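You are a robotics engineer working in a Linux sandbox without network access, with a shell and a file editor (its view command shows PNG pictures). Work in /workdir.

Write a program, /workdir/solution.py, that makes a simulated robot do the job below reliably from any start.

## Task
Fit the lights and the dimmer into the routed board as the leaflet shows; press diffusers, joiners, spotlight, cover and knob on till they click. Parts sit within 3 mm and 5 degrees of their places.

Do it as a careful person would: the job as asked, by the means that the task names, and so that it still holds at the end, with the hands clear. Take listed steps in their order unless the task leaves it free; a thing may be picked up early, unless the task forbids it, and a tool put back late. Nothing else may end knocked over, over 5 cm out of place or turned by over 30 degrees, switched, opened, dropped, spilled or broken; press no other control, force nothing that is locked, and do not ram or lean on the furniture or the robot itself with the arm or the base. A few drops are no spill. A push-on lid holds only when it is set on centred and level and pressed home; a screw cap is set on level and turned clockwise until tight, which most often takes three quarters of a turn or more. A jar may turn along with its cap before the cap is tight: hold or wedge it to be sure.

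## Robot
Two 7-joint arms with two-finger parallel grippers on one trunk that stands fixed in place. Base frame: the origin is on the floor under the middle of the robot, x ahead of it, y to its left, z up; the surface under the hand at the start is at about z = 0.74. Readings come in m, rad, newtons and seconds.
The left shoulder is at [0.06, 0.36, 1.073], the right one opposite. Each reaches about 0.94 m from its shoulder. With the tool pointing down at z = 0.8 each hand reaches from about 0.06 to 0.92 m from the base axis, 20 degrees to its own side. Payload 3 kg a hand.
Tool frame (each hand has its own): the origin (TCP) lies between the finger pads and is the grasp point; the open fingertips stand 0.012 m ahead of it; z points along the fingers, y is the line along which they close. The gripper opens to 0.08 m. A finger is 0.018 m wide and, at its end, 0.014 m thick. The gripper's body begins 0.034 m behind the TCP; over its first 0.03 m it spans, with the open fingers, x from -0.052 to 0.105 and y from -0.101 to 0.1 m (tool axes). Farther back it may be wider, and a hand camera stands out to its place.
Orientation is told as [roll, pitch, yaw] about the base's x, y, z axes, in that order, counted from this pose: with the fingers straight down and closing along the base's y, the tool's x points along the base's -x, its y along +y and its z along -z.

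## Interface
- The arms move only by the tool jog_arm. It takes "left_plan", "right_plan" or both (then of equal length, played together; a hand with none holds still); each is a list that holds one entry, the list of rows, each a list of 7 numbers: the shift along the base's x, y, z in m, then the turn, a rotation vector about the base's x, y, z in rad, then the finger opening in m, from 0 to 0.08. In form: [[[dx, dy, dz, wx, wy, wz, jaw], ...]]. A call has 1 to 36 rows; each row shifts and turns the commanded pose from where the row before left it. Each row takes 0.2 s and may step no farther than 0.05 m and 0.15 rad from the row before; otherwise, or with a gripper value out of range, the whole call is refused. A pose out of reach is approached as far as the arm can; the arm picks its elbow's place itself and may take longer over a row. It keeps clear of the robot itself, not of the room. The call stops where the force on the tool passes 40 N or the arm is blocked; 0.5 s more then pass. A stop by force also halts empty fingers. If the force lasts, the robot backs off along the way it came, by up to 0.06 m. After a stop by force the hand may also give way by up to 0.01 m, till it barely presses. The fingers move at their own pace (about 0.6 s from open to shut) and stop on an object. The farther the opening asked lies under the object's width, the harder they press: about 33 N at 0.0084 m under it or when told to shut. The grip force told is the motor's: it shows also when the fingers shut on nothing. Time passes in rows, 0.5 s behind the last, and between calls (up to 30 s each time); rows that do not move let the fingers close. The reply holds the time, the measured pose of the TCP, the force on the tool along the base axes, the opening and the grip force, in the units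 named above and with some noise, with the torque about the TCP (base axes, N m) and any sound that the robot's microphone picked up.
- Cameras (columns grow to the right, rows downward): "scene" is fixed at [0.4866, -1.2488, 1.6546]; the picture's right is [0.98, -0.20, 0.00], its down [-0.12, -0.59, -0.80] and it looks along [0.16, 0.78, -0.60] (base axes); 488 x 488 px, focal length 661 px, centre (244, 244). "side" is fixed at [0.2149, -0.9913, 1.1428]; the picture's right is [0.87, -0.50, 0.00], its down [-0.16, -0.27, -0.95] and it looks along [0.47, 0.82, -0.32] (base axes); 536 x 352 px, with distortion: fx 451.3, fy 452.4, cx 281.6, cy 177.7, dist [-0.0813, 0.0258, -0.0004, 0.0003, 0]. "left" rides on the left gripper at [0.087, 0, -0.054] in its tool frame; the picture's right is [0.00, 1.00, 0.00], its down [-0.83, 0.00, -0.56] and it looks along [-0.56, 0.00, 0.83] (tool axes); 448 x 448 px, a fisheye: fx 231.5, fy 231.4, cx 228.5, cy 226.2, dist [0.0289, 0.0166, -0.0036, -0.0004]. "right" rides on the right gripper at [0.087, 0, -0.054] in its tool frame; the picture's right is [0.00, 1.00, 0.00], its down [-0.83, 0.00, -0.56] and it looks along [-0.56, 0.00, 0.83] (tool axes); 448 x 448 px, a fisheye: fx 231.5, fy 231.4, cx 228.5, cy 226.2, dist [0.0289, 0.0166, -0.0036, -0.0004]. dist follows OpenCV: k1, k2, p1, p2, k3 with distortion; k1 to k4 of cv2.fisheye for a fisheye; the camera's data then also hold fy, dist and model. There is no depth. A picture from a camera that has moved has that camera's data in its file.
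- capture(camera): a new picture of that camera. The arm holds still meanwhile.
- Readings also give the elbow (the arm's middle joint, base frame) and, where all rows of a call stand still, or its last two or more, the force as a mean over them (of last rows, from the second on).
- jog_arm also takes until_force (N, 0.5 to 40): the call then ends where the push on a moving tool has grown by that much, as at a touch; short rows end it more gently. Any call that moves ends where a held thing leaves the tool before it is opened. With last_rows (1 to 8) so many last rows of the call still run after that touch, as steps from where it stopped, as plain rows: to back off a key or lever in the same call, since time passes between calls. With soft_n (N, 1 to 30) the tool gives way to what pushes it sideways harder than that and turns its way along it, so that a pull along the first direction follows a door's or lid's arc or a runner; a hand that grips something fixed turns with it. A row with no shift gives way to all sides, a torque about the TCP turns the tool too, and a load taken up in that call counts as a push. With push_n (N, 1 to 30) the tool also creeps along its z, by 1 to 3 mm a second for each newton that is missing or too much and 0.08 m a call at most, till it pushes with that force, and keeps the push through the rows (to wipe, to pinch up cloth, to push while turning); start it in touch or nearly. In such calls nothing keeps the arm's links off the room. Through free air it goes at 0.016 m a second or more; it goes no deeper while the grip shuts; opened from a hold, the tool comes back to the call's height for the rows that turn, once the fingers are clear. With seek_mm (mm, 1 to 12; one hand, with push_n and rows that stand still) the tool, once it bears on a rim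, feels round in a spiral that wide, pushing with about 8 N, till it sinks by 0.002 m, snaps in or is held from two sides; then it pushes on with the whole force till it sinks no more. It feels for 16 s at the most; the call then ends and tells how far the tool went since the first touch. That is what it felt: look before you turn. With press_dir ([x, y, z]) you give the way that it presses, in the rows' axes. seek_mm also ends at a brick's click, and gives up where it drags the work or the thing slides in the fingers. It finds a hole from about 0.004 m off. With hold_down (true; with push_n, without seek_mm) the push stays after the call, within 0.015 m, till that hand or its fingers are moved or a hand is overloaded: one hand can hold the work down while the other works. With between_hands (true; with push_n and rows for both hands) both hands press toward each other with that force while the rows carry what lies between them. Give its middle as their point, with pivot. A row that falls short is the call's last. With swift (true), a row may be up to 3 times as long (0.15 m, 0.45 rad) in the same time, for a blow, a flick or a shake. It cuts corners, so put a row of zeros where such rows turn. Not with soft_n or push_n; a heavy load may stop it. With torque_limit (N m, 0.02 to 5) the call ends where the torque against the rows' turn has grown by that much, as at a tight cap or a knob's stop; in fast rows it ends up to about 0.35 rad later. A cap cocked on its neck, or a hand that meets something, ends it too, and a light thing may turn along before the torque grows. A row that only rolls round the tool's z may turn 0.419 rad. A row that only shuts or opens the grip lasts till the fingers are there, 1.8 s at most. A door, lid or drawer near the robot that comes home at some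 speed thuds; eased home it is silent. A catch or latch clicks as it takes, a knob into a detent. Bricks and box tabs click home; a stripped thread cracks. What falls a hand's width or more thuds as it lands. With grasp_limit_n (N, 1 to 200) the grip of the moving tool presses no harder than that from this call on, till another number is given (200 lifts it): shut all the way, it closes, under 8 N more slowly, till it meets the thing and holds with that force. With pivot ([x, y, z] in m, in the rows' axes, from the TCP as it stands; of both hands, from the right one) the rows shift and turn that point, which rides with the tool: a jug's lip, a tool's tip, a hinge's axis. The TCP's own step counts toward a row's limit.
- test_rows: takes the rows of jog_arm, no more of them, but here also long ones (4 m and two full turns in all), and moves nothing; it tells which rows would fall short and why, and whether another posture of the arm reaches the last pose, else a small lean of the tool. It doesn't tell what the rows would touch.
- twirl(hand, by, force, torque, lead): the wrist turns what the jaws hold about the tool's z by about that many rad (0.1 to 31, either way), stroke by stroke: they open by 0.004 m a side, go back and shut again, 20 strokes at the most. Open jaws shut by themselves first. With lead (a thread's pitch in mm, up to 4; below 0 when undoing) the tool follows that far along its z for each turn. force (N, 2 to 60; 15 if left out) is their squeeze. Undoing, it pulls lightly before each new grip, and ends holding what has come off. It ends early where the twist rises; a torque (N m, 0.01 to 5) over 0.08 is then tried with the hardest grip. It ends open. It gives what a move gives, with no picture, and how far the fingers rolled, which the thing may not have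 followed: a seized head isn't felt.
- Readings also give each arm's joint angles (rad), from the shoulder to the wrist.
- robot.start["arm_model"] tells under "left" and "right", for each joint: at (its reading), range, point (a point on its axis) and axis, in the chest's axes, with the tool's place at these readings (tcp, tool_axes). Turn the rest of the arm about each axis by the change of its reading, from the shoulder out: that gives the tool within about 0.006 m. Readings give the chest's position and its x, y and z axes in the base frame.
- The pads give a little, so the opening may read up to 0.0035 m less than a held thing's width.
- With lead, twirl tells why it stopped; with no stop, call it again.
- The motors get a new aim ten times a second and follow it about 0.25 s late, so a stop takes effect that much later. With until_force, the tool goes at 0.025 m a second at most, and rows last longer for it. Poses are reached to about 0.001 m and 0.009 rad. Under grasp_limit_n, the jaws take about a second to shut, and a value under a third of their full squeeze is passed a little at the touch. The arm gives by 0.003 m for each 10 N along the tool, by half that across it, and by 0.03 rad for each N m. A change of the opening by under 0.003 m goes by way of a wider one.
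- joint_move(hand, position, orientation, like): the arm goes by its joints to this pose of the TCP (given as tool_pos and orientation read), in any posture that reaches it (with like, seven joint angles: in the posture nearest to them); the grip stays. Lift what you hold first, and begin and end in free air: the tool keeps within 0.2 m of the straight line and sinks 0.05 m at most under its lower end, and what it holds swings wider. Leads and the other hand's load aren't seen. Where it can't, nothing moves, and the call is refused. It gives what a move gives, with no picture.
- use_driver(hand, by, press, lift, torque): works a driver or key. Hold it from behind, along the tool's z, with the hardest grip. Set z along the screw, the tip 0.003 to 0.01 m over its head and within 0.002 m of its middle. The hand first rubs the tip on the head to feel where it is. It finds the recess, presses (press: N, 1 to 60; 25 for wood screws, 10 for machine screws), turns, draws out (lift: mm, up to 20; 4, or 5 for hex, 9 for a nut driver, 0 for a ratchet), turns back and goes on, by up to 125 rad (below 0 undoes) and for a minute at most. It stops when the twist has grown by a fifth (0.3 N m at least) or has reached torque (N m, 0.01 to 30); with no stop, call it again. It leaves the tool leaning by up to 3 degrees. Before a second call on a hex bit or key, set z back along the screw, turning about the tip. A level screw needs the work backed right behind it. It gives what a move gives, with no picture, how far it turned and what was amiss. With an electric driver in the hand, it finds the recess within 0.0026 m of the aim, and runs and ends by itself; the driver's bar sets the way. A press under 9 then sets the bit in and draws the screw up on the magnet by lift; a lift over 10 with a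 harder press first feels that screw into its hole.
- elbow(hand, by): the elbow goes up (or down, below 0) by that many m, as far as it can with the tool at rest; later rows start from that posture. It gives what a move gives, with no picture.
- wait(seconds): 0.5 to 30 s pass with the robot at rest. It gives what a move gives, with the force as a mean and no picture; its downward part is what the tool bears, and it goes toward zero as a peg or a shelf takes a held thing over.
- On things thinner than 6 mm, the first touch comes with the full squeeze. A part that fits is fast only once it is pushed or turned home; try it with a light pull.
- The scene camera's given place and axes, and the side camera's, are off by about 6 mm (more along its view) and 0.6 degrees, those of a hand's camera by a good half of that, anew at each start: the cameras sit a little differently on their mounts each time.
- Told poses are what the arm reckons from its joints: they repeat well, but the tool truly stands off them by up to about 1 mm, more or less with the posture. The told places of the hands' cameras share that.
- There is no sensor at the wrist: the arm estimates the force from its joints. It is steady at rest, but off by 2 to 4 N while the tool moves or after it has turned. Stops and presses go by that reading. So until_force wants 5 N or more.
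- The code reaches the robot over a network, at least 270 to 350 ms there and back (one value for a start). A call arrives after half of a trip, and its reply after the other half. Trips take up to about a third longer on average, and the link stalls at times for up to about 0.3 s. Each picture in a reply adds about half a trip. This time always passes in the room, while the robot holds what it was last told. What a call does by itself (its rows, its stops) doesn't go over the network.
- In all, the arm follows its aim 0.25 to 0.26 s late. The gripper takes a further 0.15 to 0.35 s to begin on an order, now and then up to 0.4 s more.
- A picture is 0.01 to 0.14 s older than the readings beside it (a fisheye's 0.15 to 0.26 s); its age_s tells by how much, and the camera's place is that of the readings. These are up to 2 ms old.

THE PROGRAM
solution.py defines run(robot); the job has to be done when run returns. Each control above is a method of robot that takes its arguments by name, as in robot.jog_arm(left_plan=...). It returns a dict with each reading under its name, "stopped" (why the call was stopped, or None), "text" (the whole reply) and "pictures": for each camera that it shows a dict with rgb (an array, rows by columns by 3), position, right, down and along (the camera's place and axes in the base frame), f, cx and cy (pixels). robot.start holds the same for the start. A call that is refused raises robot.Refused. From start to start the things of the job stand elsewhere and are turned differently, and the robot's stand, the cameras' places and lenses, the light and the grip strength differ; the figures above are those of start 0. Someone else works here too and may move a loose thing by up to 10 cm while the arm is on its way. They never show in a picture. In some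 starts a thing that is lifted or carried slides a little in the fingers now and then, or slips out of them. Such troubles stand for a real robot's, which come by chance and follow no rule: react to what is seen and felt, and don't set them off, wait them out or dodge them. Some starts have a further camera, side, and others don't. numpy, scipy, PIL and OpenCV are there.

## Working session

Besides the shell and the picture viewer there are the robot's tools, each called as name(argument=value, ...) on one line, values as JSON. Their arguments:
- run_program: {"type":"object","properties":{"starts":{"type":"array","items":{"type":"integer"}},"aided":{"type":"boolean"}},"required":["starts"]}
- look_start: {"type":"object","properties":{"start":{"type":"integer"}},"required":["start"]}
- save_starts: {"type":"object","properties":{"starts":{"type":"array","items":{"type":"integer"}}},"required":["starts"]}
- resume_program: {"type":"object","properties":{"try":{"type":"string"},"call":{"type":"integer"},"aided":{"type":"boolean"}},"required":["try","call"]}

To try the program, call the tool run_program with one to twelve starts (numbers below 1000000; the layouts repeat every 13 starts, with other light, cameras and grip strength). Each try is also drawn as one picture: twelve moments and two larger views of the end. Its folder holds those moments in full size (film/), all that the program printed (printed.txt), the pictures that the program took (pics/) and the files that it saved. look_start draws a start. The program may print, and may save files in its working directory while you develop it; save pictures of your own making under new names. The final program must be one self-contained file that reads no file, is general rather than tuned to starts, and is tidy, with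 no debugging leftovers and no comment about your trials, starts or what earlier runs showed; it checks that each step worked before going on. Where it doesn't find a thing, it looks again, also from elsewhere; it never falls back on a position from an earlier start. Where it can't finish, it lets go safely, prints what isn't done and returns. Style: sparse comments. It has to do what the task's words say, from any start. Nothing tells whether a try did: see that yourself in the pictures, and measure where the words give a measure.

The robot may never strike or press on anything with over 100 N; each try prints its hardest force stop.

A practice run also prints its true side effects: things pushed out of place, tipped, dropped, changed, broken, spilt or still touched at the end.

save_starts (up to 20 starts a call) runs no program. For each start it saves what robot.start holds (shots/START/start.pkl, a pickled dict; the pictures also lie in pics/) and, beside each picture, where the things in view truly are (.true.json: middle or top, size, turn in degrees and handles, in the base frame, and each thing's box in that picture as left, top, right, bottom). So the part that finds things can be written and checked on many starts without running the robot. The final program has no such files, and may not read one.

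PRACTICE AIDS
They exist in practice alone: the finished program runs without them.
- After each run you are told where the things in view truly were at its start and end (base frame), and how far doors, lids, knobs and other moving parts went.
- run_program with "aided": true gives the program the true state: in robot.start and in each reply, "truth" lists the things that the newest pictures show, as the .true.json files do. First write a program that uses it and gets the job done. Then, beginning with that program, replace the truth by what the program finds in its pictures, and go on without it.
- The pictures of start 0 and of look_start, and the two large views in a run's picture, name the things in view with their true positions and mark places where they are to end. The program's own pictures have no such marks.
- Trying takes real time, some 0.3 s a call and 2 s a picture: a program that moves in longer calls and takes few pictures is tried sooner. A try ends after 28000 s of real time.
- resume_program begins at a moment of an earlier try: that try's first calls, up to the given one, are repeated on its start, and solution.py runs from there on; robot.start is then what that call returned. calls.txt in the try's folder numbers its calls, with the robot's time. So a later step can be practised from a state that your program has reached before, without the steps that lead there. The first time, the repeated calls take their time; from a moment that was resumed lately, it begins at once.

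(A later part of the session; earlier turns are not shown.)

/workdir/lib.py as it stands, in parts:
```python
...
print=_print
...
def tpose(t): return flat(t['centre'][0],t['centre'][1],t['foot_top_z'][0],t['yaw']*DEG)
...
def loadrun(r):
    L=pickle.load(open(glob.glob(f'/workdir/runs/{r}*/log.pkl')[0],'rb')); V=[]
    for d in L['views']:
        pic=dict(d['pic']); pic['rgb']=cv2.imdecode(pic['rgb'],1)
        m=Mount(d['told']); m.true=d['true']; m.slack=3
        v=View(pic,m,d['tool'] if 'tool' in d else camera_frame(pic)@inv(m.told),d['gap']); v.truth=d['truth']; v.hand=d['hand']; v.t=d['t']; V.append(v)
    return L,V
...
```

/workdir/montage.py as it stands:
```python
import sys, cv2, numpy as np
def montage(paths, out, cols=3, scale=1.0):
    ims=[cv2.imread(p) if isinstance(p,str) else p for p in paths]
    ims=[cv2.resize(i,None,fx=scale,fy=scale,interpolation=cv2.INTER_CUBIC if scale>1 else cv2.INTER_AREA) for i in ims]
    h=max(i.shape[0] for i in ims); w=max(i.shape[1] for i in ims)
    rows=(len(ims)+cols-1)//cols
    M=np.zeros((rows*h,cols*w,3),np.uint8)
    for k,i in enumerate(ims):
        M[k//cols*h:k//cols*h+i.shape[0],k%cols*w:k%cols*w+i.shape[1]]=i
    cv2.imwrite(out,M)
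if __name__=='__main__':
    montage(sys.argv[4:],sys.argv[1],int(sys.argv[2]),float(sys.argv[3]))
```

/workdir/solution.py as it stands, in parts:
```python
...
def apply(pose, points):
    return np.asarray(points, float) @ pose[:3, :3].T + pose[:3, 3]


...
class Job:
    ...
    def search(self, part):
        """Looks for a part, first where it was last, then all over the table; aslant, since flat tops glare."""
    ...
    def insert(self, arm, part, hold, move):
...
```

run_program(starts=[81,82,83,84,85,86,87])

```text
start 81: the program ran to its end; ended at 730 s after 328 calls; force stops 0; side effects: none; picture: runs/035_start81/film.png
truly, at the start (base frame, m): routed board middle [0.787, 0.009, 0.752], turned -87.0 degrees; long light bar middle [0.803, 0.247, 0.748], turned 168.0 degrees; medium light bar middle [0.921, 0.4, 0.748], turned 177.0 degrees; short light bar middle [0.63, 0.268, 0.748], turned -162.0 degrees; dimmer module middle [0.763, -0.224, 0.759], turned -8.0 degrees; long diffuser middle [0.632, 0.09, 0.748], turned 85.0 degrees; medium diffuser middle [0.811, 0.344, 0.748], turned 116.0 degrees; short diffuser middle [0.638, 0.337, 0.748], turned 162.0 degrees; round joiner middle [0.593, -0.134, 0.751], turned 38.0 degrees; round joiner middle [0.656, -0.227, 0.751], turned -105.0 degrees; round joiner middle [0.635, -0.385, 0.751], turned 156.0 degrees; round spotlight middle [0.775, -0.329, 0.751], turned -152.0 degrees; dimmer cover middle [0.913, -0.338, 0.747], turned 108.0 degrees; dimmer knob middle [0.66, -0.282, 0.749], turned 126.0 degrees
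truly, at the end (base frame, m): routed board middle [0.784, 0.013, 0.752], turned -85.0 degrees; long light bar middle [0.853, 0.018, 0.762], turned 95.0 degrees; medium light bar middle [0.793, -0.112, 0.762], turned -175.0 degrees; short light bar middle [0.791, 0.139, 0.762], turned -175.0 degrees; dimmer module middle [0.718, 0.132, 0.773], turned 5.0 degrees; long diffuser middle [0.853, 0.018, 0.773], turned 94.0 degrees; medium diffuser middle [0.793, -0.112, 0.773], turned 5.0 degrees; short diffuser middle [0.791, 0.139, 0.773], turned -176.0 degrees; round joiner middle [0.844, 0.143, 0.765], turned 119.0 degrees; round joiner middle [0.864, -0.106, 0.765], turned -100.0 degrees; round joiner middle [0.724, -0.118, 0.765], turned -171.0 degrees; round spotlight middle [0.754, 0.01, 0.765], turned -117.0 degrees; dimmer cover middle [0.718, 0.132, 0.772], turned -175.0 degrees; dimmer knob middle [0.718, 0.132, 0.789], turned 162.0 degrees; black plug middle [0.658, -0.595, 0.747], turned 90.0 degrees; yellow plug middle [0.704, -0.605, 0.747], turned 90.0 degrees
all parts fitted

start 82: the program ran to its end; ended at 646 s after 294 calls; force stops 0; side effects: none; picture: runs/035_start82/film.png
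truly, at the start (base frame, m): routed board middle [0.739, -0.082, 0.752], turned -179.0 degrees; long light bar middle [0.673, 0.077, 0.748], turned 3.0 degrees; medium light bar middle [0.603, 0.216, 0.748], turned -94.0 degrees; short light bar middle [0.824, 0.295, 0.748], turned -158.0 degrees; dimmer module middle [0.818, -0.338, 0.759], turned -117.0 degrees; long diffuser middle [0.748, 0.189, 0.748], turned 33.0 degrees; medium diffuser middle [0.674, 0.321, 0.748], turned 96.0 degrees; short diffuser middle [0.932, 0.285, 0.748], turned 125.0 degrees; round joiner middle [0.783, -0.471, 0.751], turned -17.0 degrees; round joiner middle [0.629, -0.236, 0.751], turned 104.0 degrees; round joiner middle [0.745, -0.332, 0.751], turned -46.0 degrees; round spotlight middle [0.654, -0.312, 0.751], turned 151.0 degrees; dimmer cover middle [0.694, -0.465, 0.747], turned -116.0 degrees; dimmer knob middle [0.625, -0.389, 0.749], turned -74.0 degrees
truly, at the end (base frame, m): routed board middle [0.735, -0.082, 0.752], turned -179.0 degrees; long light bar middle [0.736, -0.153, 0.762], turned 1.0 degrees; medium light bar middle [0.61, -0.085, 0.762], turned -89.0 degrees; short light bar middle [0.86, -0.099, 0.762], turned 90.0 degrees; dimmer module middle [0.859, -0.025, 0.773], turned -89.0 degrees; long diffuser middle [0.736, -0.153, 0.773], turned 1.0 degrees; medium diffuser middle [0.61, -0.085, 0.773], turned 91.0 degrees; short diffuser middle [0.86, -0.099, 0.773], turned 91.0 degrees; round joiner middle [0.609, -0.014, 0.765], turned 14.0 degrees; round joiner middle [0.861, -0.151, 0.765], turned 104.0 degrees; round joiner middle [0.611, -0.154, 0.765], turned -30.0 degrees; round spotlight middle [0.734, -0.053, 0.765], turned 167.0 degrees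; dimmer cover middle [0.859, -0.025, 0.772], turned -89.0 degrees; dimmer knob middle [0.859, -0.025, 0.789], turned -28.0 degrees; black plug middle [0.658, -0.645, 0.747], turned 90.0 degrees; yellow plug middle [0.704, -0.655, 0.747], turned 90.0 degrees
all parts fitted

start 83: the program ran to its end; ended at 927 s after 386 calls; force stops 0; side effects: none; picture: runs/035_start83/film.png
truly, at the start (base frame, m): routed board middle [0.776, -0.038, 0.752], turned -90.0 degrees; long light bar middle [0.878, 0.338, 0.748], turned 160.0 degrees; medium light bar middle [0.823, 0.165, 0.748], turned 5.0 degrees; short light bar middle [0.716, 0.373, 0.748], turned 65.0 degrees; dimmer module middle [0.764, -0.286, 0.759], turned -176.0 degrees; long diffuser middle [0.769, 0.206, 0.748], turned 2.0 degrees; medium diffuser middle [0.904, 0.221, 0.748], turned 91.0 degrees; short diffuser middle [0.651, 0.264, 0.748], turned 17.0 degrees; round joiner middle [0.626, -0.19, 0.751], turned -91.0 degrees; round joiner middle [0.6, -0.082, 0.751], turned -166.0 degrees; round joiner middle [0.678, -0.45, 0.751], turned 146.0 degrees; round spotlight middle [0.86, -0.265, 0.751], turned -137.0 degrees; dimmer cover middle [0.684, -0.348, 0.747], turned -5.0 degrees; dimmer knob middle [0.854, -0.455, 0.749], turned -126.0 degrees
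truly, at the end (base frame, m): routed board middle [0.772, -0.04, 0.752], turned -91.0 degrees; long light bar middle [0.841, -0.041, 0.762], turned 89.0 degrees; medium light bar middle [0.77, -0.166, 0.762], turned -1.0 degrees; short light bar middle [0.791, 0.085, 0.762], turned -1.0 degrees; dimmer module middle [0.717, 0.085, 0.773], turned 179.0 degrees; long diffuser middle [0.841, -0.041, 0.773], turned -91.0 degrees; medium diffuser middle [0.77, -0.166, 0.773], turned -1.0 degrees; short diffuser middle [0.791, 0.085, 0.773], turned -1.0 degrees; round joiner middle [0.843, 0.084, 0.765], turned -62.0 degrees; round joiner middle [0.701, -0.164, 0.765], turned -168.0 degrees; round joiner middle [0.841, -0.166, 0.765], turned 176.0 degrees; round spotlight middle [0.742, -0.04, 0.765], turned -122.0 degrees; dimmer cover middle [0.717, 0.085, 0.772], turned 0.0 degrees; dimmer knob middle [0.717, 0.085, 0.789], turned -80.0 degrees; black plug middle [0.658, -0.645, 0.747], turned 90.0 degrees; yellow plug middle [0.704, -0.655, 0.747], turned 90.0 degrees
all parts fitted

start 84: the program ran to its end; ended at 770 s after 331 calls; force stops 0; side effects: none; picture: runs/035_start84/film.png
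truly, at the start (base frame, m): routed board middle [0.76, -0.05, 0.752], turned -90.0 degrees; long light bar middle [0.933, 0.251, 0.748], turned -90.0 degrees; medium light bar middle [0.672, 0.329, 0.748], turned 7.0 degrees; short light bar middle [0.732, 0.173, 0.748], turned -148.0 degrees; dimmer module middle [0.596, 0.038, 0.759], turned 103.0 degrees; long diffuser middle [0.735, 0.225, 0.748], turned 0.0 degrees; medium diffuser middle [0.788, 0.345, 0.748], turned 139.0 degrees; short diffuser middle [0.861, 0.175, 0.748], turned 16.0 degrees; round joiner middle [0.738, -0.518, 0.751], turned -34.0 degrees; round joiner middle [0.933, -0.388, 0.751], turned 23.0 degrees; round joiner middle [0.722, -0.286, 0.751], turned -55.0 degrees; round spotlight middle [0.65, -0.467, 0.751], turned -85.0 degrees; dimmer cover middle [0.759, -0.419, 0.747], turned -167.0 degrees; dimmer knob middle [0.779, -0.353, 0.749], turned -17.0 degrees
truly, at the end (base frame, m): routed board middle [0.756, -0.051, 0.752], turned -91.0 degrees; long light bar middle [0.826, -0.052, 0.762], turned -91.0 degrees; medium light bar middle [0.754, -0.176, 0.762], turned -1.0 degrees; short light bar middle [0.776, 0.074, 0.762], turned 179.0 degrees; dimmer module middle [0.702, 0.075, 0.773], turned 89.0 degrees; long diffuser middle [0.826, -0.052, 0.773], turned -91.0 degrees; medium diffuser middle [0.754, -0.176, 0.773], turned -1.0 degrees; short diffuser middle [0.776, 0.074, 0.773], turned -1.0 degrees; round joiner middle [0.824, -0.177, 0.765], turned -5.0 degrees; round joiner middle [0.684, -0.175, 0.765], turned 36.0 degrees; round joiner middle [0.828, 0.073, 0.765], turned -12.0 degrees; round spotlight middle [0.726, -0.05, 0.765], turned -41.0 degrees; dimmer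 cover middle [0.702, 0.075, 0.772], turned -91.0 degrees; dimmer knob middle [0.702, 0.075, 0.789], turned 27.0 degrees; black plug middle [0.658, -0.645, 0.747], turned 90.0 degrees; yellow plug middle [0.704, -0.655, 0.747], turned 90.0 degrees
all parts fitted

start 85: the program ran to its end; ended at 622 s after 285 calls; force stops 0; side effects: none; picture: runs/035_start85/film.png
truly, at the start (base frame, m): routed board middle [0.778, -0.037, 0.752], turned -88.0 degrees; long light bar middle [0.721, 0.19, 0.748], turned -4.0 degrees; medium light bar middle [0.911, 0.297, 0.748], turned 34.0 degrees; short light bar middle [0.637, 0.308, 0.748], turned 107.0 degrees; dimmer module middle [0.769, -0.405, 0.759], turned 135.0 degrees; long diffuser middle [0.62, 0.014, 0.748], turned 90.0 degrees; medium diffuser middle [0.791, 0.258, 0.748], turned -173.0 degrees; short diffuser middle [0.781, 0.336, 0.748], turned 11.0 degrees; round joiner middle [0.659, -0.439, 0.751], turned -180.0 degrees; round joiner middle [0.62, -0.149, 0.751], turned -7.0 degrees; round joiner middle [0.615, -0.317, 0.751], turned -98.0 degrees; round spotlight middle [0.844, -0.31, 0.751], turned -136.0 degrees; dimmer cover middle [0.719, -0.326, 0.747], turned 104.0 degrees; dimmer knob middle [0.85, -0.432, 0.749], turned -94.0 degrees
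truly, at the end (base frame, m): routed board middle [0.774, -0.037, 0.752], turned -88.0 degrees; long light bar middle [0.843, -0.034, 0.762], turned -88.0 degrees; medium light bar middle [0.778, -0.161, 0.762], turned 2.0 degrees; short light bar middle [0.787, 0.089, 0.762], turned -178.0 degrees; dimmer module middle [0.713, 0.086, 0.773], turned -178.0 degrees; long diffuser middle [0.843, -0.034, 0.773], turned 92.0 degrees; medium diffuser middle [0.778, -0.161, 0.773], turned -178.0 degrees; short diffuser middle [0.787, 0.089, 0.773], turned 2.0 degrees; round joiner middle [0.84, 0.091, 0.765], turned -125.0 degrees; round joiner middle [0.708, -0.164, 0.765], turned -5.0 degrees; round joiner middle [0.848, -0.159, 0.765], turned -80.0 degrees; round spotlight middle [0.744, -0.038, 0.765], turned -104.0 degrees; dimmer cover middle [0.713, 0.086, 0.772], turned -178.0 degrees; dimmer knob middle [0.713, 0.086, 0.789], turned -47.0 degrees; black plug middle [0.658, -0.645, 0.747], turned 90.0 degrees; yellow plug middle [0.704, -0.655, 0.747], turned 90.0 degrees
all parts fitted

start 86: the program ran to its end; ended at 781 s after 339 calls; force stops 0; side effects: none; picture: runs/035_start86/film.png
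truly, at the start (base frame, m): routed board middle [0.756, -0.052, 0.752], turned 86.0 degrees; long light bar middle [0.788, 0.158, 0.748], turned 2.0 degrees; medium light bar middle [0.928, 0.304, 0.748], turned 93.0 degrees; short light bar middle [0.67, 0.402, 0.748], turned -166.0 degrees; dimmer module middle [0.765, -0.273, 0.759], turned 99.0 degrees; long diffuser middle [0.76, 0.217, 0.748], turned 6.0 degrees; medium diffuser middle [0.731, 0.337, 0.748], turned -175.0 degrees; short diffuser middle [0.63, 0.344, 0.748], turned 173.0 degrees; round joiner middle [0.67, -0.421, 0.751], turned -88.0 degrees; round joiner middle [0.912, -0.464, 0.751], turned 1.0 degrees; round joiner middle [0.738, -0.421, 0.751], turned 150.0 degrees; round spotlight middle [0.812, -0.344, 0.751], turned 3.0 degrees; dimmer cover middle [0.812, -0.422, 0.747], turned -91.0 degrees; dimmer knob middle [0.594, -0.3, 0.749], turned -129.0 degrees
truly, at the end (base frame, m): routed board middle [0.753, -0.054, 0.752], turned 86.0 degrees; long light bar middle [0.683, -0.051, 0.762], turned 86.0 degrees; medium light bar middle [0.76, 0.07, 0.762], turned -3.0 degrees; short light bar middle [0.727, -0.178, 0.762], turned 176.0 degrees; dimmer module middle [0.801, -0.183, 0.773], turned 86.0 degrees; long diffuser middle [0.683, -0.051, 0.773], turned -94.0 degrees; medium diffuser middle [0.76, 0.07, 0.773], turned 177.0 degrees; short diffuser middle [0.727, -0.178, 0.773], turned 176.0 degrees; round joiner middle [0.676, -0.175, 0.765], turned -62.0 degrees; round joiner middle [0.831, 0.066, 0.765], turned 44.0 degrees; round joiner middle [0.691, 0.075, 0.765], turned -169.0 degrees; round spotlight middle [0.783, -0.056, 0.765], turned 30.0 degrees; dimmer cover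 middle [0.801, -0.183, 0.772], turned -94.0 degrees; dimmer knob middle [0.801, -0.183, 0.789], turned -118.0 degrees; black plug middle [0.658, -0.645, 0.747], turned 90.0 degrees; yellow plug middle [0.704, -0.655, 0.747], turned 90.0 degrees
all parts fitted

start 87: the program ran to its end; ended at 566 s after 267 calls; force stops 0; side effects: none; picture: runs/035_start87/film.png
truly, at the start (base frame, m): routed board middle [0.775, 0.051, 0.752], turned -88.0 degrees; long light bar middle [0.777, 0.266, 0.748], turned 2.0 degrees; medium light bar middle [0.594, 0.391, 0.748], turned -77.0 degrees; short light bar middle [0.597, 0.246, 0.748], turned -103.0 degrees; dimmer module middle [0.612, -0.059, 0.759], turned 24.0 degrees; long diffuser middle [0.768, 0.319, 0.748], turned 6.0 degrees; medium diffuser middle [0.912, 0.391, 0.748], turned -154.0 degrees; short diffuser middle [0.785, 0.448, 0.748], turned -51.0 degrees; round joiner middle [0.595, 0.008, 0.751], turned -103.0 degrees; round joiner middle [0.8, -0.231, 0.751], turned -45.0 degrees; round joiner middle [0.703, -0.36, 0.751], turned -131.0 degrees; round spotlight middle [0.63, -0.251, 0.751], turned -46.0 degrees; dimmer cover middle [0.697, -0.454, 0.747], turned -1.0 degrees; dimmer knob middle [0.905, -0.313, 0.749], turned 118.0 degrees; black plug middle [0.658, -0.545, 0.747], turned 90.0 degrees; yellow plug middle [0.704, -0.555, 0.747], turned 90.0 degrees
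truly, at the end (base frame, m): routed board middle [0.771, 0.052, 0.752], turned -87.0 degrees; long light bar middle [0.841, 0.055, 0.762], turned 93.0 degrees; medium light bar middle [0.778, -0.073, 0.762], turned -177.0 degrees; short light bar middle [0.783, 0.178, 0.762], turned -177.0 degrees; dimmer module middle [0.708, 0.174, 0.773], turned 3.0 degrees; long diffuser middle [0.841, 0.055, 0.773], turned 93.0 degrees; medium diffuser middle [0.778, -0.073, 0.773], turned -177.0 degrees; short diffuser middle [0.783, 0.178, 0.773], turned 3.0 degrees; round joiner middle [0.835, 0.18, 0.765], turned -85.0 degrees; round joiner middle [0.708, -0.077, 0.765], turned -26.0 degrees; round joiner middle [0.848, -0.069, 0.765], turned -113.0 degrees; round spotlight middle [0.741, 0.05, 0.765], turned -28.0 degrees; dimmer cover middle [0.708, 0.174, 0.772], turned 3.0 degrees; dimmer knob middle [0.708, 0.174, 0.789], turned 151.0 degrees; black plug middle [0.658, -0.545, 0.747], turned 90.0 degrees; yellow plug middle [0.704, -0.555, 0.747], turned 90.0 degrees
all parts fitted
```

```bash
cd /workdir; ls runs/035_start83 runs/035_start83/film | head -40; cat runs/035_start83/printed.txt; head -5 runs/035_start83/calls.txt; for f in runs/03[34]*/log.txt runs/02[12]*/log.txt; do echo -n "$(grep -o "heard: [a-z, ]*" $f | grep -o "snap\|pop\|crack" | sort | uniq -c | tr -s ' \n' ' ')| "; done
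```

```text
runs/035_start83:
calls.txt
film
film.png
pics
printed.txt
solution.py

runs/035_start83/film:
00_0s.png
01_29s.png
02_87s.png
03_110s.png
04_146s.png
05_213s.png
06_273s.png
07_386s.png
08_508s.png
09_635s.png
10_874s.png
11_927s.png
all parts fitted
1 3.8 s jog_arm
2 10.2 s jog_arm
3 10.5 s capture
4 15.2 s jog_arm
5 15.5 s capture
 9 snap |  9 snap |  9 snap |  9 snap |  9 snap |  9 snap |  9 snap |  9 snap |  9 snap |  9 snap |  9 snap |  9 snap |  9 snap |  9 snap |  9 snap |  9 snap |  9 snap |  1 pop 9 snap | | | | | 
```

View /workdir/runs/035_start83/film.png

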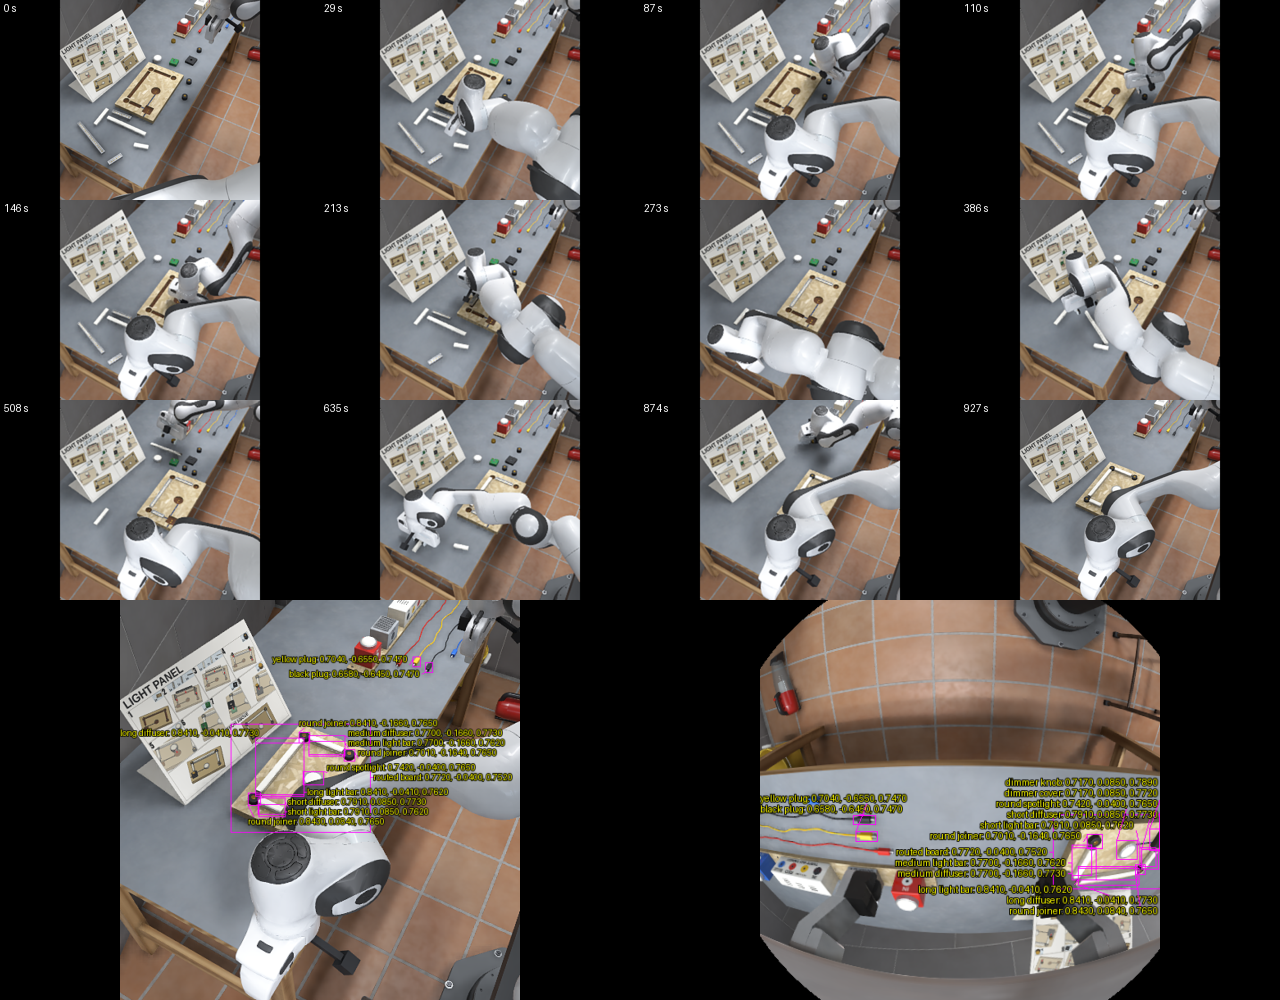

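```bash
cd /workdir && f=$(grep -l "pop" runs/02[12]*/log.txt); echo $f; grep -n -B12 -A22 "pop" $f | cut -c1-190; grep -c snap runs/022*/log.txt runs/021*/log.txt
```

```text
runs/021_start55/log.txt
293-1099.8   seat dimmer module q 0.67 [-0.5  0.3  0.1 -0.  -0.   0.1] truth d [-0.6  0.7  0.1] tilt 0/0
294-1099.8 == drag dimmer cover R c5.7 lean 40 (0.925 -0.341 h-14)>(0.850 -0.343 h-14) strain 0.60 0.60
295-1109.5   v136 confirm dimmer cover q 0.50 seen 1.00 at [0.9127, -0.3379, 0.7401] yaw 18.3 truth d [-0.3  1.1  0.6] tilt 0/0
296-1113.9     drag off [ 0.7  1.   0.8 -0.2 -0.3 -0.2] Fz 7.5 [-0.1 -9.6 -0.7] gap 0.0000
297-1118.2     dragged off [ 1.5  1.6  0.9 -0.1 -0.3 -0.3] Fz 8.5 [ 2.7 -8.5  0.3] gap 0.0000
298-1124.9      blob dimmer cover [0.81, -0.116] sup 0.39 ev 3 True
299-1124.9      blob dimmer cover [0.854, -0.336] sup 0.66 ev 24 True
300-1124.9      blob dimmer cover [0.846, -0.458] sup 0.70 ev 37 False
301-1153.7   v138 lying dimmer cover sup 0.75 ev 155 at [0.848, -0.337, 0.747] levels [0.74] truth d [0.7 0.9 0.5] tilt 0/0
302-1153.7 == fit dimmer cover R c2.5 lean 20 (0.848 -0.337 h-73)>(0.592 0.133 h4) strain 0.59 0.00
303-1159.6   v142 confirm dimmer cover q 0.72 seen 1.00 at [0.8476, -0.3372, 0.7403] yaw 17.4 truth d [0.6 0.8 0.8] tilt 0/0
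304-1165.0   v143 gripped dimmer cover q 0.75 seen 0.77 at [0.8478, -0.3374, 0.7403] yaw 17.4 truth d [ 0.7  0.6 -0.2] tilt 0/0
305:1172.2    [right]  ['heard: pop'] [0.594, 0.133, 0.803] F [-0.3 -2.1 -1.7]
306-1172.2   v144 hand same 0.26 [ 0.4 -0.  -0.2  0.   0.  -0. ] slid 0.72 [ 2.   0.1 -9.9  0.  -5.1 -0. ] truth d [-0.9  0.2 10.1] tilt 5/0
307-1172.2   v144 board board q 0.08 seen 0.12 at [0.6564, 0.0132, 0.7402] yaw -85.4 truth d [ 33.4 -44.9   0.2] tilt 0/0
308-1172.2   v144 board board q 0.13 seen 0.19 at [0.6573, -0.002, 0.7402] yaw -82.8 truth d [ 34.3 -60.    0.2] tilt 0/0
309-1174.2   v145 board board q 0.06 seen 0.14 at [0.6581, 0.0122, 0.74] yaw -85.7 truth d [ 35.1 -45.8   0. ] tilt 0/0
310-1174.2   v145 board board q 0.12 seen 0.20 at [0.6588, 0.0009, 0.74] yaw -87.4 truth d [ 35.8 -57.1  -0. ] tilt 0/0
311-1174.2   v145 board board q 0.95 seen 0.17 at [0.6232, 0.0592, 0.7396] yaw -87.0 truth d [ 0.2  1.2 -0.4] tilt 0/0
312-1179.9   v146 hand same 0.69 [ 0.1 -0.  -0.1  0.   0.1 -0. ] slid 0.69 [ 0.  -0.  -0.1  0.   0.2 -0. ] truth d [0.  0.4 1. ] tilt 1/0
313-1187.0      blob dimmer cover [0.772, -0.028] sup 0.36 ev 0 True
314-1187.0      blob dimmer cover [0.662, -0.148] sup 0.56 ev 13 True
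315-1187.0      blob dimmer cover [0.736, 0.028] sup 0.61 ev 15 True
316-1187.0      blob dimmer cover [0.704, -0.022] sup 0.67 ev 37 True
317-1187.0      blob dimmer cover [0.772, -0.072] sup 0.45 ev 6 True
318-1217.8   v148 lying dimmer cover sup 0.40 ev 27 at [0.694, -0.017, 0.805] levels [0.764, 0.782, 0.78] truth d [ 35.7 157.5  58.5] tilt 0/89
319-1224.8   v152 board board q 0.94 seen 0.29 at [0.6229, 0.0592, 0.7397] yaw -87.0 truth d [-0.1  1.2 -0.3] tilt 0/0
320-1228.6   v153 board board q 0.93 seen 0.19 at [0.6233, 0.0592, 0.74] yaw -87.0 truth d [ 0.3  1.2 -0. ] tilt 0/0
321-1228.6   seat dimmer module q 0.70 [-0.4 -0.2  0.1 -0.  -0.   0.1] truth d [-0.5  1.5  0.2] tilt 0/0
322-1228.6 == stand up dimmer cover R c3.2 lean 10 (0.694 -0.017 h3)>- strain 0.00 0.00
323-1237.1   v154 confirm dimmer cover q 0.35 seen 0.43 at [0.6844, -0.0184, 0.8053] yaw 91.4 truth d [ 33.9 156.7  58.5] tilt 0/89
324-1248.2      blob dimmer cover [0.66, -0.166] sup 0.85 ev 52 True
325-1248.2      blob dimmer cover [0.622, 0.02] sup 0.35 ev 0 False
326-1248.2      blob dimmer cover [0.58, 0.158] sup 0.48 ev 16 False
327-1248.2      blob dimmer cover [0.606, 0.094] sup 0.51 ev 18 True
runs/022_start56/log.txt:0
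runs/022_start57/log.txt:0
runs/022_start58/log.txt:0
runs/022_start59/log.txt:0
runs/021_start48/log.txt:9
runs/021_start49/log.txt:9
runs/021_start50/log.txt:9
runs/021_start51/log.txt:9
runs/021_start52/log.txt:9
runs/021_start53/log.txt:9
runs/021_start54/log.txt:9
runs/021_start55/log.txt:9
```

```bash
cd /workdir && python - <<'E'
import sys; sys.path.insert(0,'/workdir')
from lib import *
L,V=loadrun('021_start55')
for k in (135,142,144,145,152,len(V)-1):
    v=V[k]; b=[t for t in v.truth if t['name']=='routed board']
    print(k,v.t, b and (b[0]['centre'],b[0]['yaw']))
    if not b: continue
    T=tpose(b[0])
    print('   ',[(t['name'][:14],(apply(inv(T),t['centre'])*1e3).round().astype(int).tolist(),t['tilt']) for t in v.truth if t['name']!='routed board' and 'plug' not in t['name']])
E
grep -h " hand same" runs/01[5-9]*/log.txt runs/0[23]*/log.txt | python -c "
import sys,re
for l in sys.stdin:
    m=re.search(r'same (\S+) \[(.*?)\] slid (\S+) \[(.*?)\]',l)
    if m and float(m[3])>float(m[1])+.05:
        v=[float(x) for x in m[4].split()]
        if abs(v[2])>2.5 or abs(v[0])>2.5 or abs(v[4])>3: print(l.strip()[:150])
"; grep -n "snap" runs/021_start55/log.txt | cut -c1-100; diff <(sed -n '/^def route/,/^# ---/p' runs/021_start55/solution.py) <(sed -n '/^def route/,/^# ---/p' solution.py)
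```

```text
135 1099.8 ([0.658, 0.011, 0.752], -86.0)
    [('long light bar', [0, 70, 22], 0), ('medium light b', [125, 0, 22], 0), ('short light ba', [-124, 17, 22], 0), ('dimmer module', [-125, -56, 33], 0), ('long diffuser', [0, 70, 33], 0), ('medium diffuse', [125, 0, 33], 0), ('short diffuser', [-124, 17, 33], 0), ('round joiner', [-125, 69, 25], 0), ('round joiner', [125, 70, 25], 0), ('round joiner', [125, -70, 25], 0), ('round spotligh', [0, -30, 25], 0), ('dimmer cover', [367, 230, 7], 0), ('dimmer knob', [292, -18, 9], 0)]
142 1159.6 ([0.658, 0.011, 0.752], -86.0)
    [('long light bar', [0, 70, 22], 0), ('medium light b', [125, 0, 22], 0), ('short light ba', [-124, 17, 22], 0), ('dimmer module', [-125, -56, 33], 0), ('long diffuser', [0, 70, 33], 0), ('medium diffuse', [125, 0, 33], 0), ('short diffuser', [-124, 17, 33], 0), ('round joiner', [-125, 69, 25], 0), ('round joiner', [125, 70, 25], 0), ('round joiner', [125, -70, 25], 0), ('round spotligh', [0, -30, 25], 0), ('dimmer cover', [361, 164, 7], 0), ('dimmer knob', [292, -18, 9], 0)]
144 1172.2 ([0.623, 0.058, 0.752], -87.0)
    [('long light bar', [0, 70, 22], 0), ('medium light b', [125, -1, 22], 0), ('short light ba', [-124, 19, 22], 0), ('dimmer module', [-125, -56, 33], 0), ('long diffuser', [0, 69, 33], 0), ('medium diffuse', [125, -1, 33], 0), ('short diffuser', [-124, 19, 33], 0), ('round joiner', [-124, 71, 25], 0), ('round joiner', [125, 70, 25], 0), ('round joiner', [124, -71, 25], 0), ('round spotligh', [0, -30, 25], 0), ('dimmer cover', [-76, -24, 44], 5), ('dimmer knob', [341, 19, 9], 0), ('light panel le', [-13, 429, 133], 0)]
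145 1174.2 ([0.623, 0.058, 0.752], -87.0)
    [('long light bar', [0, 70, 22], 0), ('medium light b', [125, -1, 22], 0), ('short light ba', [-124, 19, 22], 0), ('dimmer module', [-125, -56, 33], 0), ('long diffuser', [0, 69, 33], 0), ('medium diffuse', [125, -1, 33], 0), ('short diffuser', [-124, 19, 33], 0), ('round joiner', [-124, 71, 25], 0), ('round joiner', [125, 70, 25], 0), ('round joiner', [124, -71, 25], 0), ('round spotligh', [0, -30, 25], 0), ('dimmer cover', [-75, -24, 84], 5), ('dimmer knob', [341, 19, 9], 0)]
152 1224.8 ([0.623, 0.058, 0.752], -87.0)
    [('long light bar', [0, 70, 22], 0), ('medium light b', [125, -1, 22], 0), ('short light ba', [-124, 19, 22], 0), ('dimmer module', [-125, -56, 33], 0), ('long diffuser', [0, 69, 33], 0), ('medium diffuse', [125, -1, 33], 0), ('short diffuser', [-124, 19, 33], 0), ('round joiner', [-124, 71, 25], 0), ('round joiner', [125, 70, 25], 0), ('round joiner', [124, -71, 25], 0), ('round spotligh', [0, -30, 25], 0), ('dimmer cover', [235, 23, 7], 0), ('dimmer knob', [341, 19, 9], 0), ('light panel le', [-13, 429, 133], 0)]
167 1368.3 ([0.785, 0.028, 0.752], -86.0)
    [('long light bar', [-1, 69, 22], 0), ('medium light b', [124, -1, 22], 0), ('short light ba', [-125, 17, 22], 0), ('dimmer module', [-125, -57, 33], 0), ('long diffuser', [-1, 69, 33], 0), ('medium diffuse', [124, -1, 33], 0), ('short diffuser', [-125, 17, 33], 0), ('round joiner', [-125, 70, 25], 0), ('round joiner', [124, 70, 25], 0), ('round joiner', [124, -70, 25], 0), ('round spotligh', [0, -30, 25], 0), ('dimmer cover', [-125, -57, 32], 0), ('dimmer knob', [-125, -57, 49], 0), ('light panel le', [-46, 270, 133], 0)]
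210.8   v32 hand same 0.47 [ 0.   0.  -0.3 -0.   0.1 -0. ] slid 0.66 [-0.8 -0.1 -3.7  0.   2.1 -0. ] truth d [ 0.3 -0.3  1.9] tilt 0/0
305.6   v44 hand same 0.62 [ 0.1 -0.   0.1  0.  -0.  -0. ] slid 0.69 [-1.7  0.   4.2 -0.   6.3 -0. ] truth d [ 0.1 -0.6  0.6] tilt 0/0
136.1   v20 hand same 0.54 [ 0.2 -0.   0.1  0.  -0.   0. ] slid 0.63 [-1.6 -0.   3.2  0.   6.9  0. ] truth d [-0.7  0.2 -0.2] tilt 0/0
89.9   v14 hand same 0.54 [ 1.   0.  -1.   0.   0.1  0. ] slid 0.66 [-0.3 -0.  -2.7 -0.   1.2 -0. ] truth d [0.2 0.2 3.5] tilt 2/0
259.8   v35 hand same 0.56 [ 0.1  0.  -0.  -0.   0.1 -0. ] slid 0.69 [-1.6 -0.   2.9 -0.   6.7  0. ] truth d [-0.4  0.1  2.4] tilt 1/0
296.4   v40 hand same 0.57 [-0.3 -0.   0.2 -0.  -0.2 -0. ] slid 0.70 [-1.3 -0.1  3.3 -0.   0.8 -0. ] truth d [-1.  -0.6  0.4] tilt 0/1
435.4   v60 hand same 0.58 [-0.2 -0.   0.2 -0.  -0.2  0. ] slid 0.70 [-1.4 -0.2  2.9 -0.   0.4  0. ] truth d [-1.3 -0.6 -0.1] tilt 0/1
546.8   v72 hand same 0.63 [ 0.7  0.  -0.3 -0.   0.2  0. ] slid 0.79 [-0.3  0.  -2.9 -0.   1.   0. ] truth d [0.3 0.2 2.7] tilt 1/0
392.4   v47 hand same 0.74 [-0.1  0.   0.1 -0.   0.  -0. ] slid 0.83 [-3.8  0.  -5.3 -0.   4.3 -0. ] truth d [-0.3 -0.3 -0.5] tilt 0/0
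394.1   v48 hand same 0.81 [-0.  0. -0. -0.  0.  0.] slid 0.87 [-1.9  0.  -1.6 -0.   4.1  0. ] truth d [-1.9  1.3 -5.3] tilt 4/0
186.6   v28 hand same 0.60 [ 0.1  0.  -0.4 -0.   0.1 -0. ] slid 0.77 [-0.1  0.1 -2.7 -0.   0.5 -0. ] truth d [-0.1  1.4  1.9] tilt 0/0
112.8   v18 hand same 0.43 [-0.1 -0.1 -0.1  0.   0.3 -0.1] slid 0.89 [-1.1 -0.  -0.8  0.   4.7  0. ] truth d [0.3 0.2 0.5] tilt 6/1
269.7   v36 hand same 0.46 [-0.1  0.   0.1  0.   0.1  0.1] slid 0.53 [-0.8  0.3  3.6 -0.   1.5  0.1] truth d [ -1.8   0.1 -11.2] tilt 7/0
112.1   v16 hand same 0.33 [-0.1 -0.2 -0.   0.   0.1 -0.2] slid 0.39 [-2.2 -0.3 -2.8  0.   2.7 -0.2] truth d [ 4.5 62.9 -0.5] tilt 0/0
536.9   v70 hand same 0.28 [ 0.8  0.  -0.2 -0.  -0.1 -0. ] slid 0.70 [ 0.5 -0.  -3.5 -0.  -0.7 -0. ] truth d [-0.4 -0.3  4.7] tilt 1/0
564.0   v73 hand same 0.58 [ 0.4 -0.  -0.6  0.  -0.3  0. ] slid 0.88 [-0.7 -0.1 -2.8  0.   1.9 -0. ] truth d [-0.2 -0.3  3. ] tilt 1/0
584.7   v80 hand same 0.32 [ 0.9  0.  -0.1  0.   0.1  0. ] slid 0.74 [ 0.3  0.  -3.6 -0.   0.5 -0. ] truth d [ 1.4 -0.   4.3] tilt 1/0
114.4   v17 hand same 0.55 [-0.2 -0.1 -0.7  0.   1.  -0.1] slid 0.74 [ 0.1 -0.  -2.7 -0.   0.1 -0.1] truth d [ 0.  -0.3  2.6] tilt 0/1
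251.4   v36 hand same 0.19 [ 0.1 -0.  -0.5  0.  -0.1  0.1] slid 0.36 [-2.9 -0.1 -3.2  0.   0.5  0.2] truth d [0.1 0.4 1.1] tilt 180/0
407.0   v55 hand same 0.02 [ 0.   0.1 -0.1 -0.  -0.   0. ] slid 0.33 [ -1.5  -0.4 -10.5   0.    0.4  -0. ] truth d [2.  0.2 0.9] tilt 90/0
497.5   v64 hand same 0.20 [-0.   0.1 -0.2 -0.   0.1  0.2] slid 0.33 [-0.2 -0.1 -5.1  0.   3.1  0.1] truth d [0.2 1.6 2.4] tilt 178/0
842.7   v106 hand same 0.50 [ 0.8 -0.  -0.3  0.   0.5  0. ] slid 0.71 [-0.8  0.  -2.6 -0.   2.3  0. ] truth d [-0.2 -0.1  4.3] tilt 0/0
1172.2   v144 hand same 0.26 [ 0.4 -0.  -0.2  0.   0.  -0. ] slid 0.72 [ 2.   0.1 -9.9  0.  -5.1 -0. ] truth d [-0.9  0.2 10.1] tilt 5/0
408.6   v48 hand same 0.16 [ 0.8 -0.  -0.3  0.   0.1 -0. ] slid 0.72 [-0.1 -0.  -4.   0.   0.4 -0. ] truth d [ 1.  -0.1  3.9] tilt 0/0
436.7   v51 hand same 0.60 [-0.  -0.  -0.1  0.  -0.   0. ] slid 0.78 [-3.7 -0.1 -5.2  0.   5.2  0. ] truth d [0.5 1.1 0.2] tilt 0/0
1953.8   v260 hand same 0.60 [-0.1 -0.  -0.1  0.  -0.  -0. ] slid 0.79 [-4.1 -0.1 -5.6  0.   5.6  0. ] truth d [-0.5  0.9 -0.3] tilt 0/0
685.5   v87 hand same 0.29 [ 0.9 -0.   0.1  0.   0.5 -0. ] slid 0.73 [-0.4  0.1 -5.  -0.   1.3  0. ] truth d [0.9 0.2 5.3] tilt 2/0
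93.9   v15 hand same 0.16 [-0.9 -0.   0.1  0.  -0.1  0. ] slid 0.72 [-0.5 -0.  -6.   0.   0.6  0. ] truth d [-0.8  0.3  5.8] tilt 1/0
757.2   v96 hand same 0.82 [ 0.2  0.   0.1 -0.  -0.2  0. ] slid 0.94 [ 0.5  0.   0.8 -0.   3.1 -0. ] truth d [ 1.2 -0.3 -0.3] tilt 0/0
272.6   v37 hand same 0.50 [ 0.7  0.1 -0.7 -0.  -0.3 -0.1] slid 0.73 [-0.2  0.1 -3.1 -0.   0.9 -0.1] truth d [1.2 0.5 1.7] tilt 0/0
859.0   v113 hand same 0.46 [ 1.  -0.  -0.3  0.  -0.   0. ] slid 0.93 [ 1.2 -0.1 -2.6  0.  -3.6  0. ] truth d [ 0.8 -0.7  3.8] tilt 2/0
932.2   v115 hand same 0.59 [ 0.1  0.   0.1 -0.   0.1  0. ] slid 0.81 [-0.4  0.   0.6 -0.   7.6  0. ] truth d [-0.4  0.8 -0.2] tilt 0/0
467.7   v67 hand same 0.27 [ 0.6  0.  -0.3 -0.   0.1  0. ] slid 0.65 [ 0.  -0.  -6.2  0.   2.1 -0.2] truth d [1.4 0.9 6. ] tilt 1/0
817.4   v103 hand same 0.47 [ 1.2  0.  -0.4  0.  -0.1  0. ] slid 0.78 [ 0.2  0.  -5.3  0.  -0.1  0.1] truth d [-0.7  0.1  6.5] tilt 1/0
187: 822.8    [left]  ['heard: snap'] [0.728, 0.016, 0.785] F [-0.3  0.9  2.5]
202: 854.1    [left]  ['heard: snap'] [0.667, -0.113, 0.789] F [ 0.9 -0.7  4. ]
213: 880.0    [left]  ['heard: snap'] [0.668, 0.137, 0.786] F [-1.   0.5  3.4]
225: 910.8    [left]  ['heard: snap'] [0.72, 0.143, 0.78] F [-3.3  2.6  8.4]
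240: 954.4    [right]  ['heard: snap'] [0.739, -0.11, 0.791] F [-4.3 -3.9  9.9]
267:1030.0    [right]  ['heard: snap'] [0.597, -0.118, 0.779] F [-3.1  1.3  5.2]
280:1063.0    [right]  ['heard: snap'] [0.627, 0.01, 0.78] F [-1.9 -0.4 10.3]
339:1308.9    [right]  ['heard: snap'] [0.561, 0.181, 0.78] F [-3.1 -3.5  5.1]
350:1338.0    [right]  ['heard: snap'] [0.56, 0.181, 0.797] F [-0.6 -3.3  5.7]
11c11,12
<     line = np.array([frame(start[:3, 3] + t * shift, turn(t * spin * UP) @ turn(t * tilt) @ start[:3, :3]) for t in shares])
---
>     line = np.array([frame(start[:3, 3] + t * shift, turn(t * spin * UP) @ turn(t * tilt) @ start[:3, :3])
>                      for t in shares])
17c18
<     rise = np.maximum.reduce([terrain.sink(tools, BODY, True) + 0.003, terrain.sink(tools, low, True) + 0.004,
---
>     rise = np.maximum.reduce([sink(tools, BODY, terrain.wide) + 0.003, sink(tools, low, terrain.wide) + 0.004,
22c23,24
<     cost = 0.3 * strain ** 2 + 30 * (strain - 0.9).clip(0) + 30 * (lowest + rise - TABLE - 0.06).clip(0) * (rise > 0) + abs(pulls)
---
>     climb = (lowest + rise - TABLE - 0.06).clip(0) * (rise > 0)
>     cost = 0.3 * strain ** 2 + 30 * (strain - 0.9).clip(0) + 30 * climb + abs(pulls)
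```

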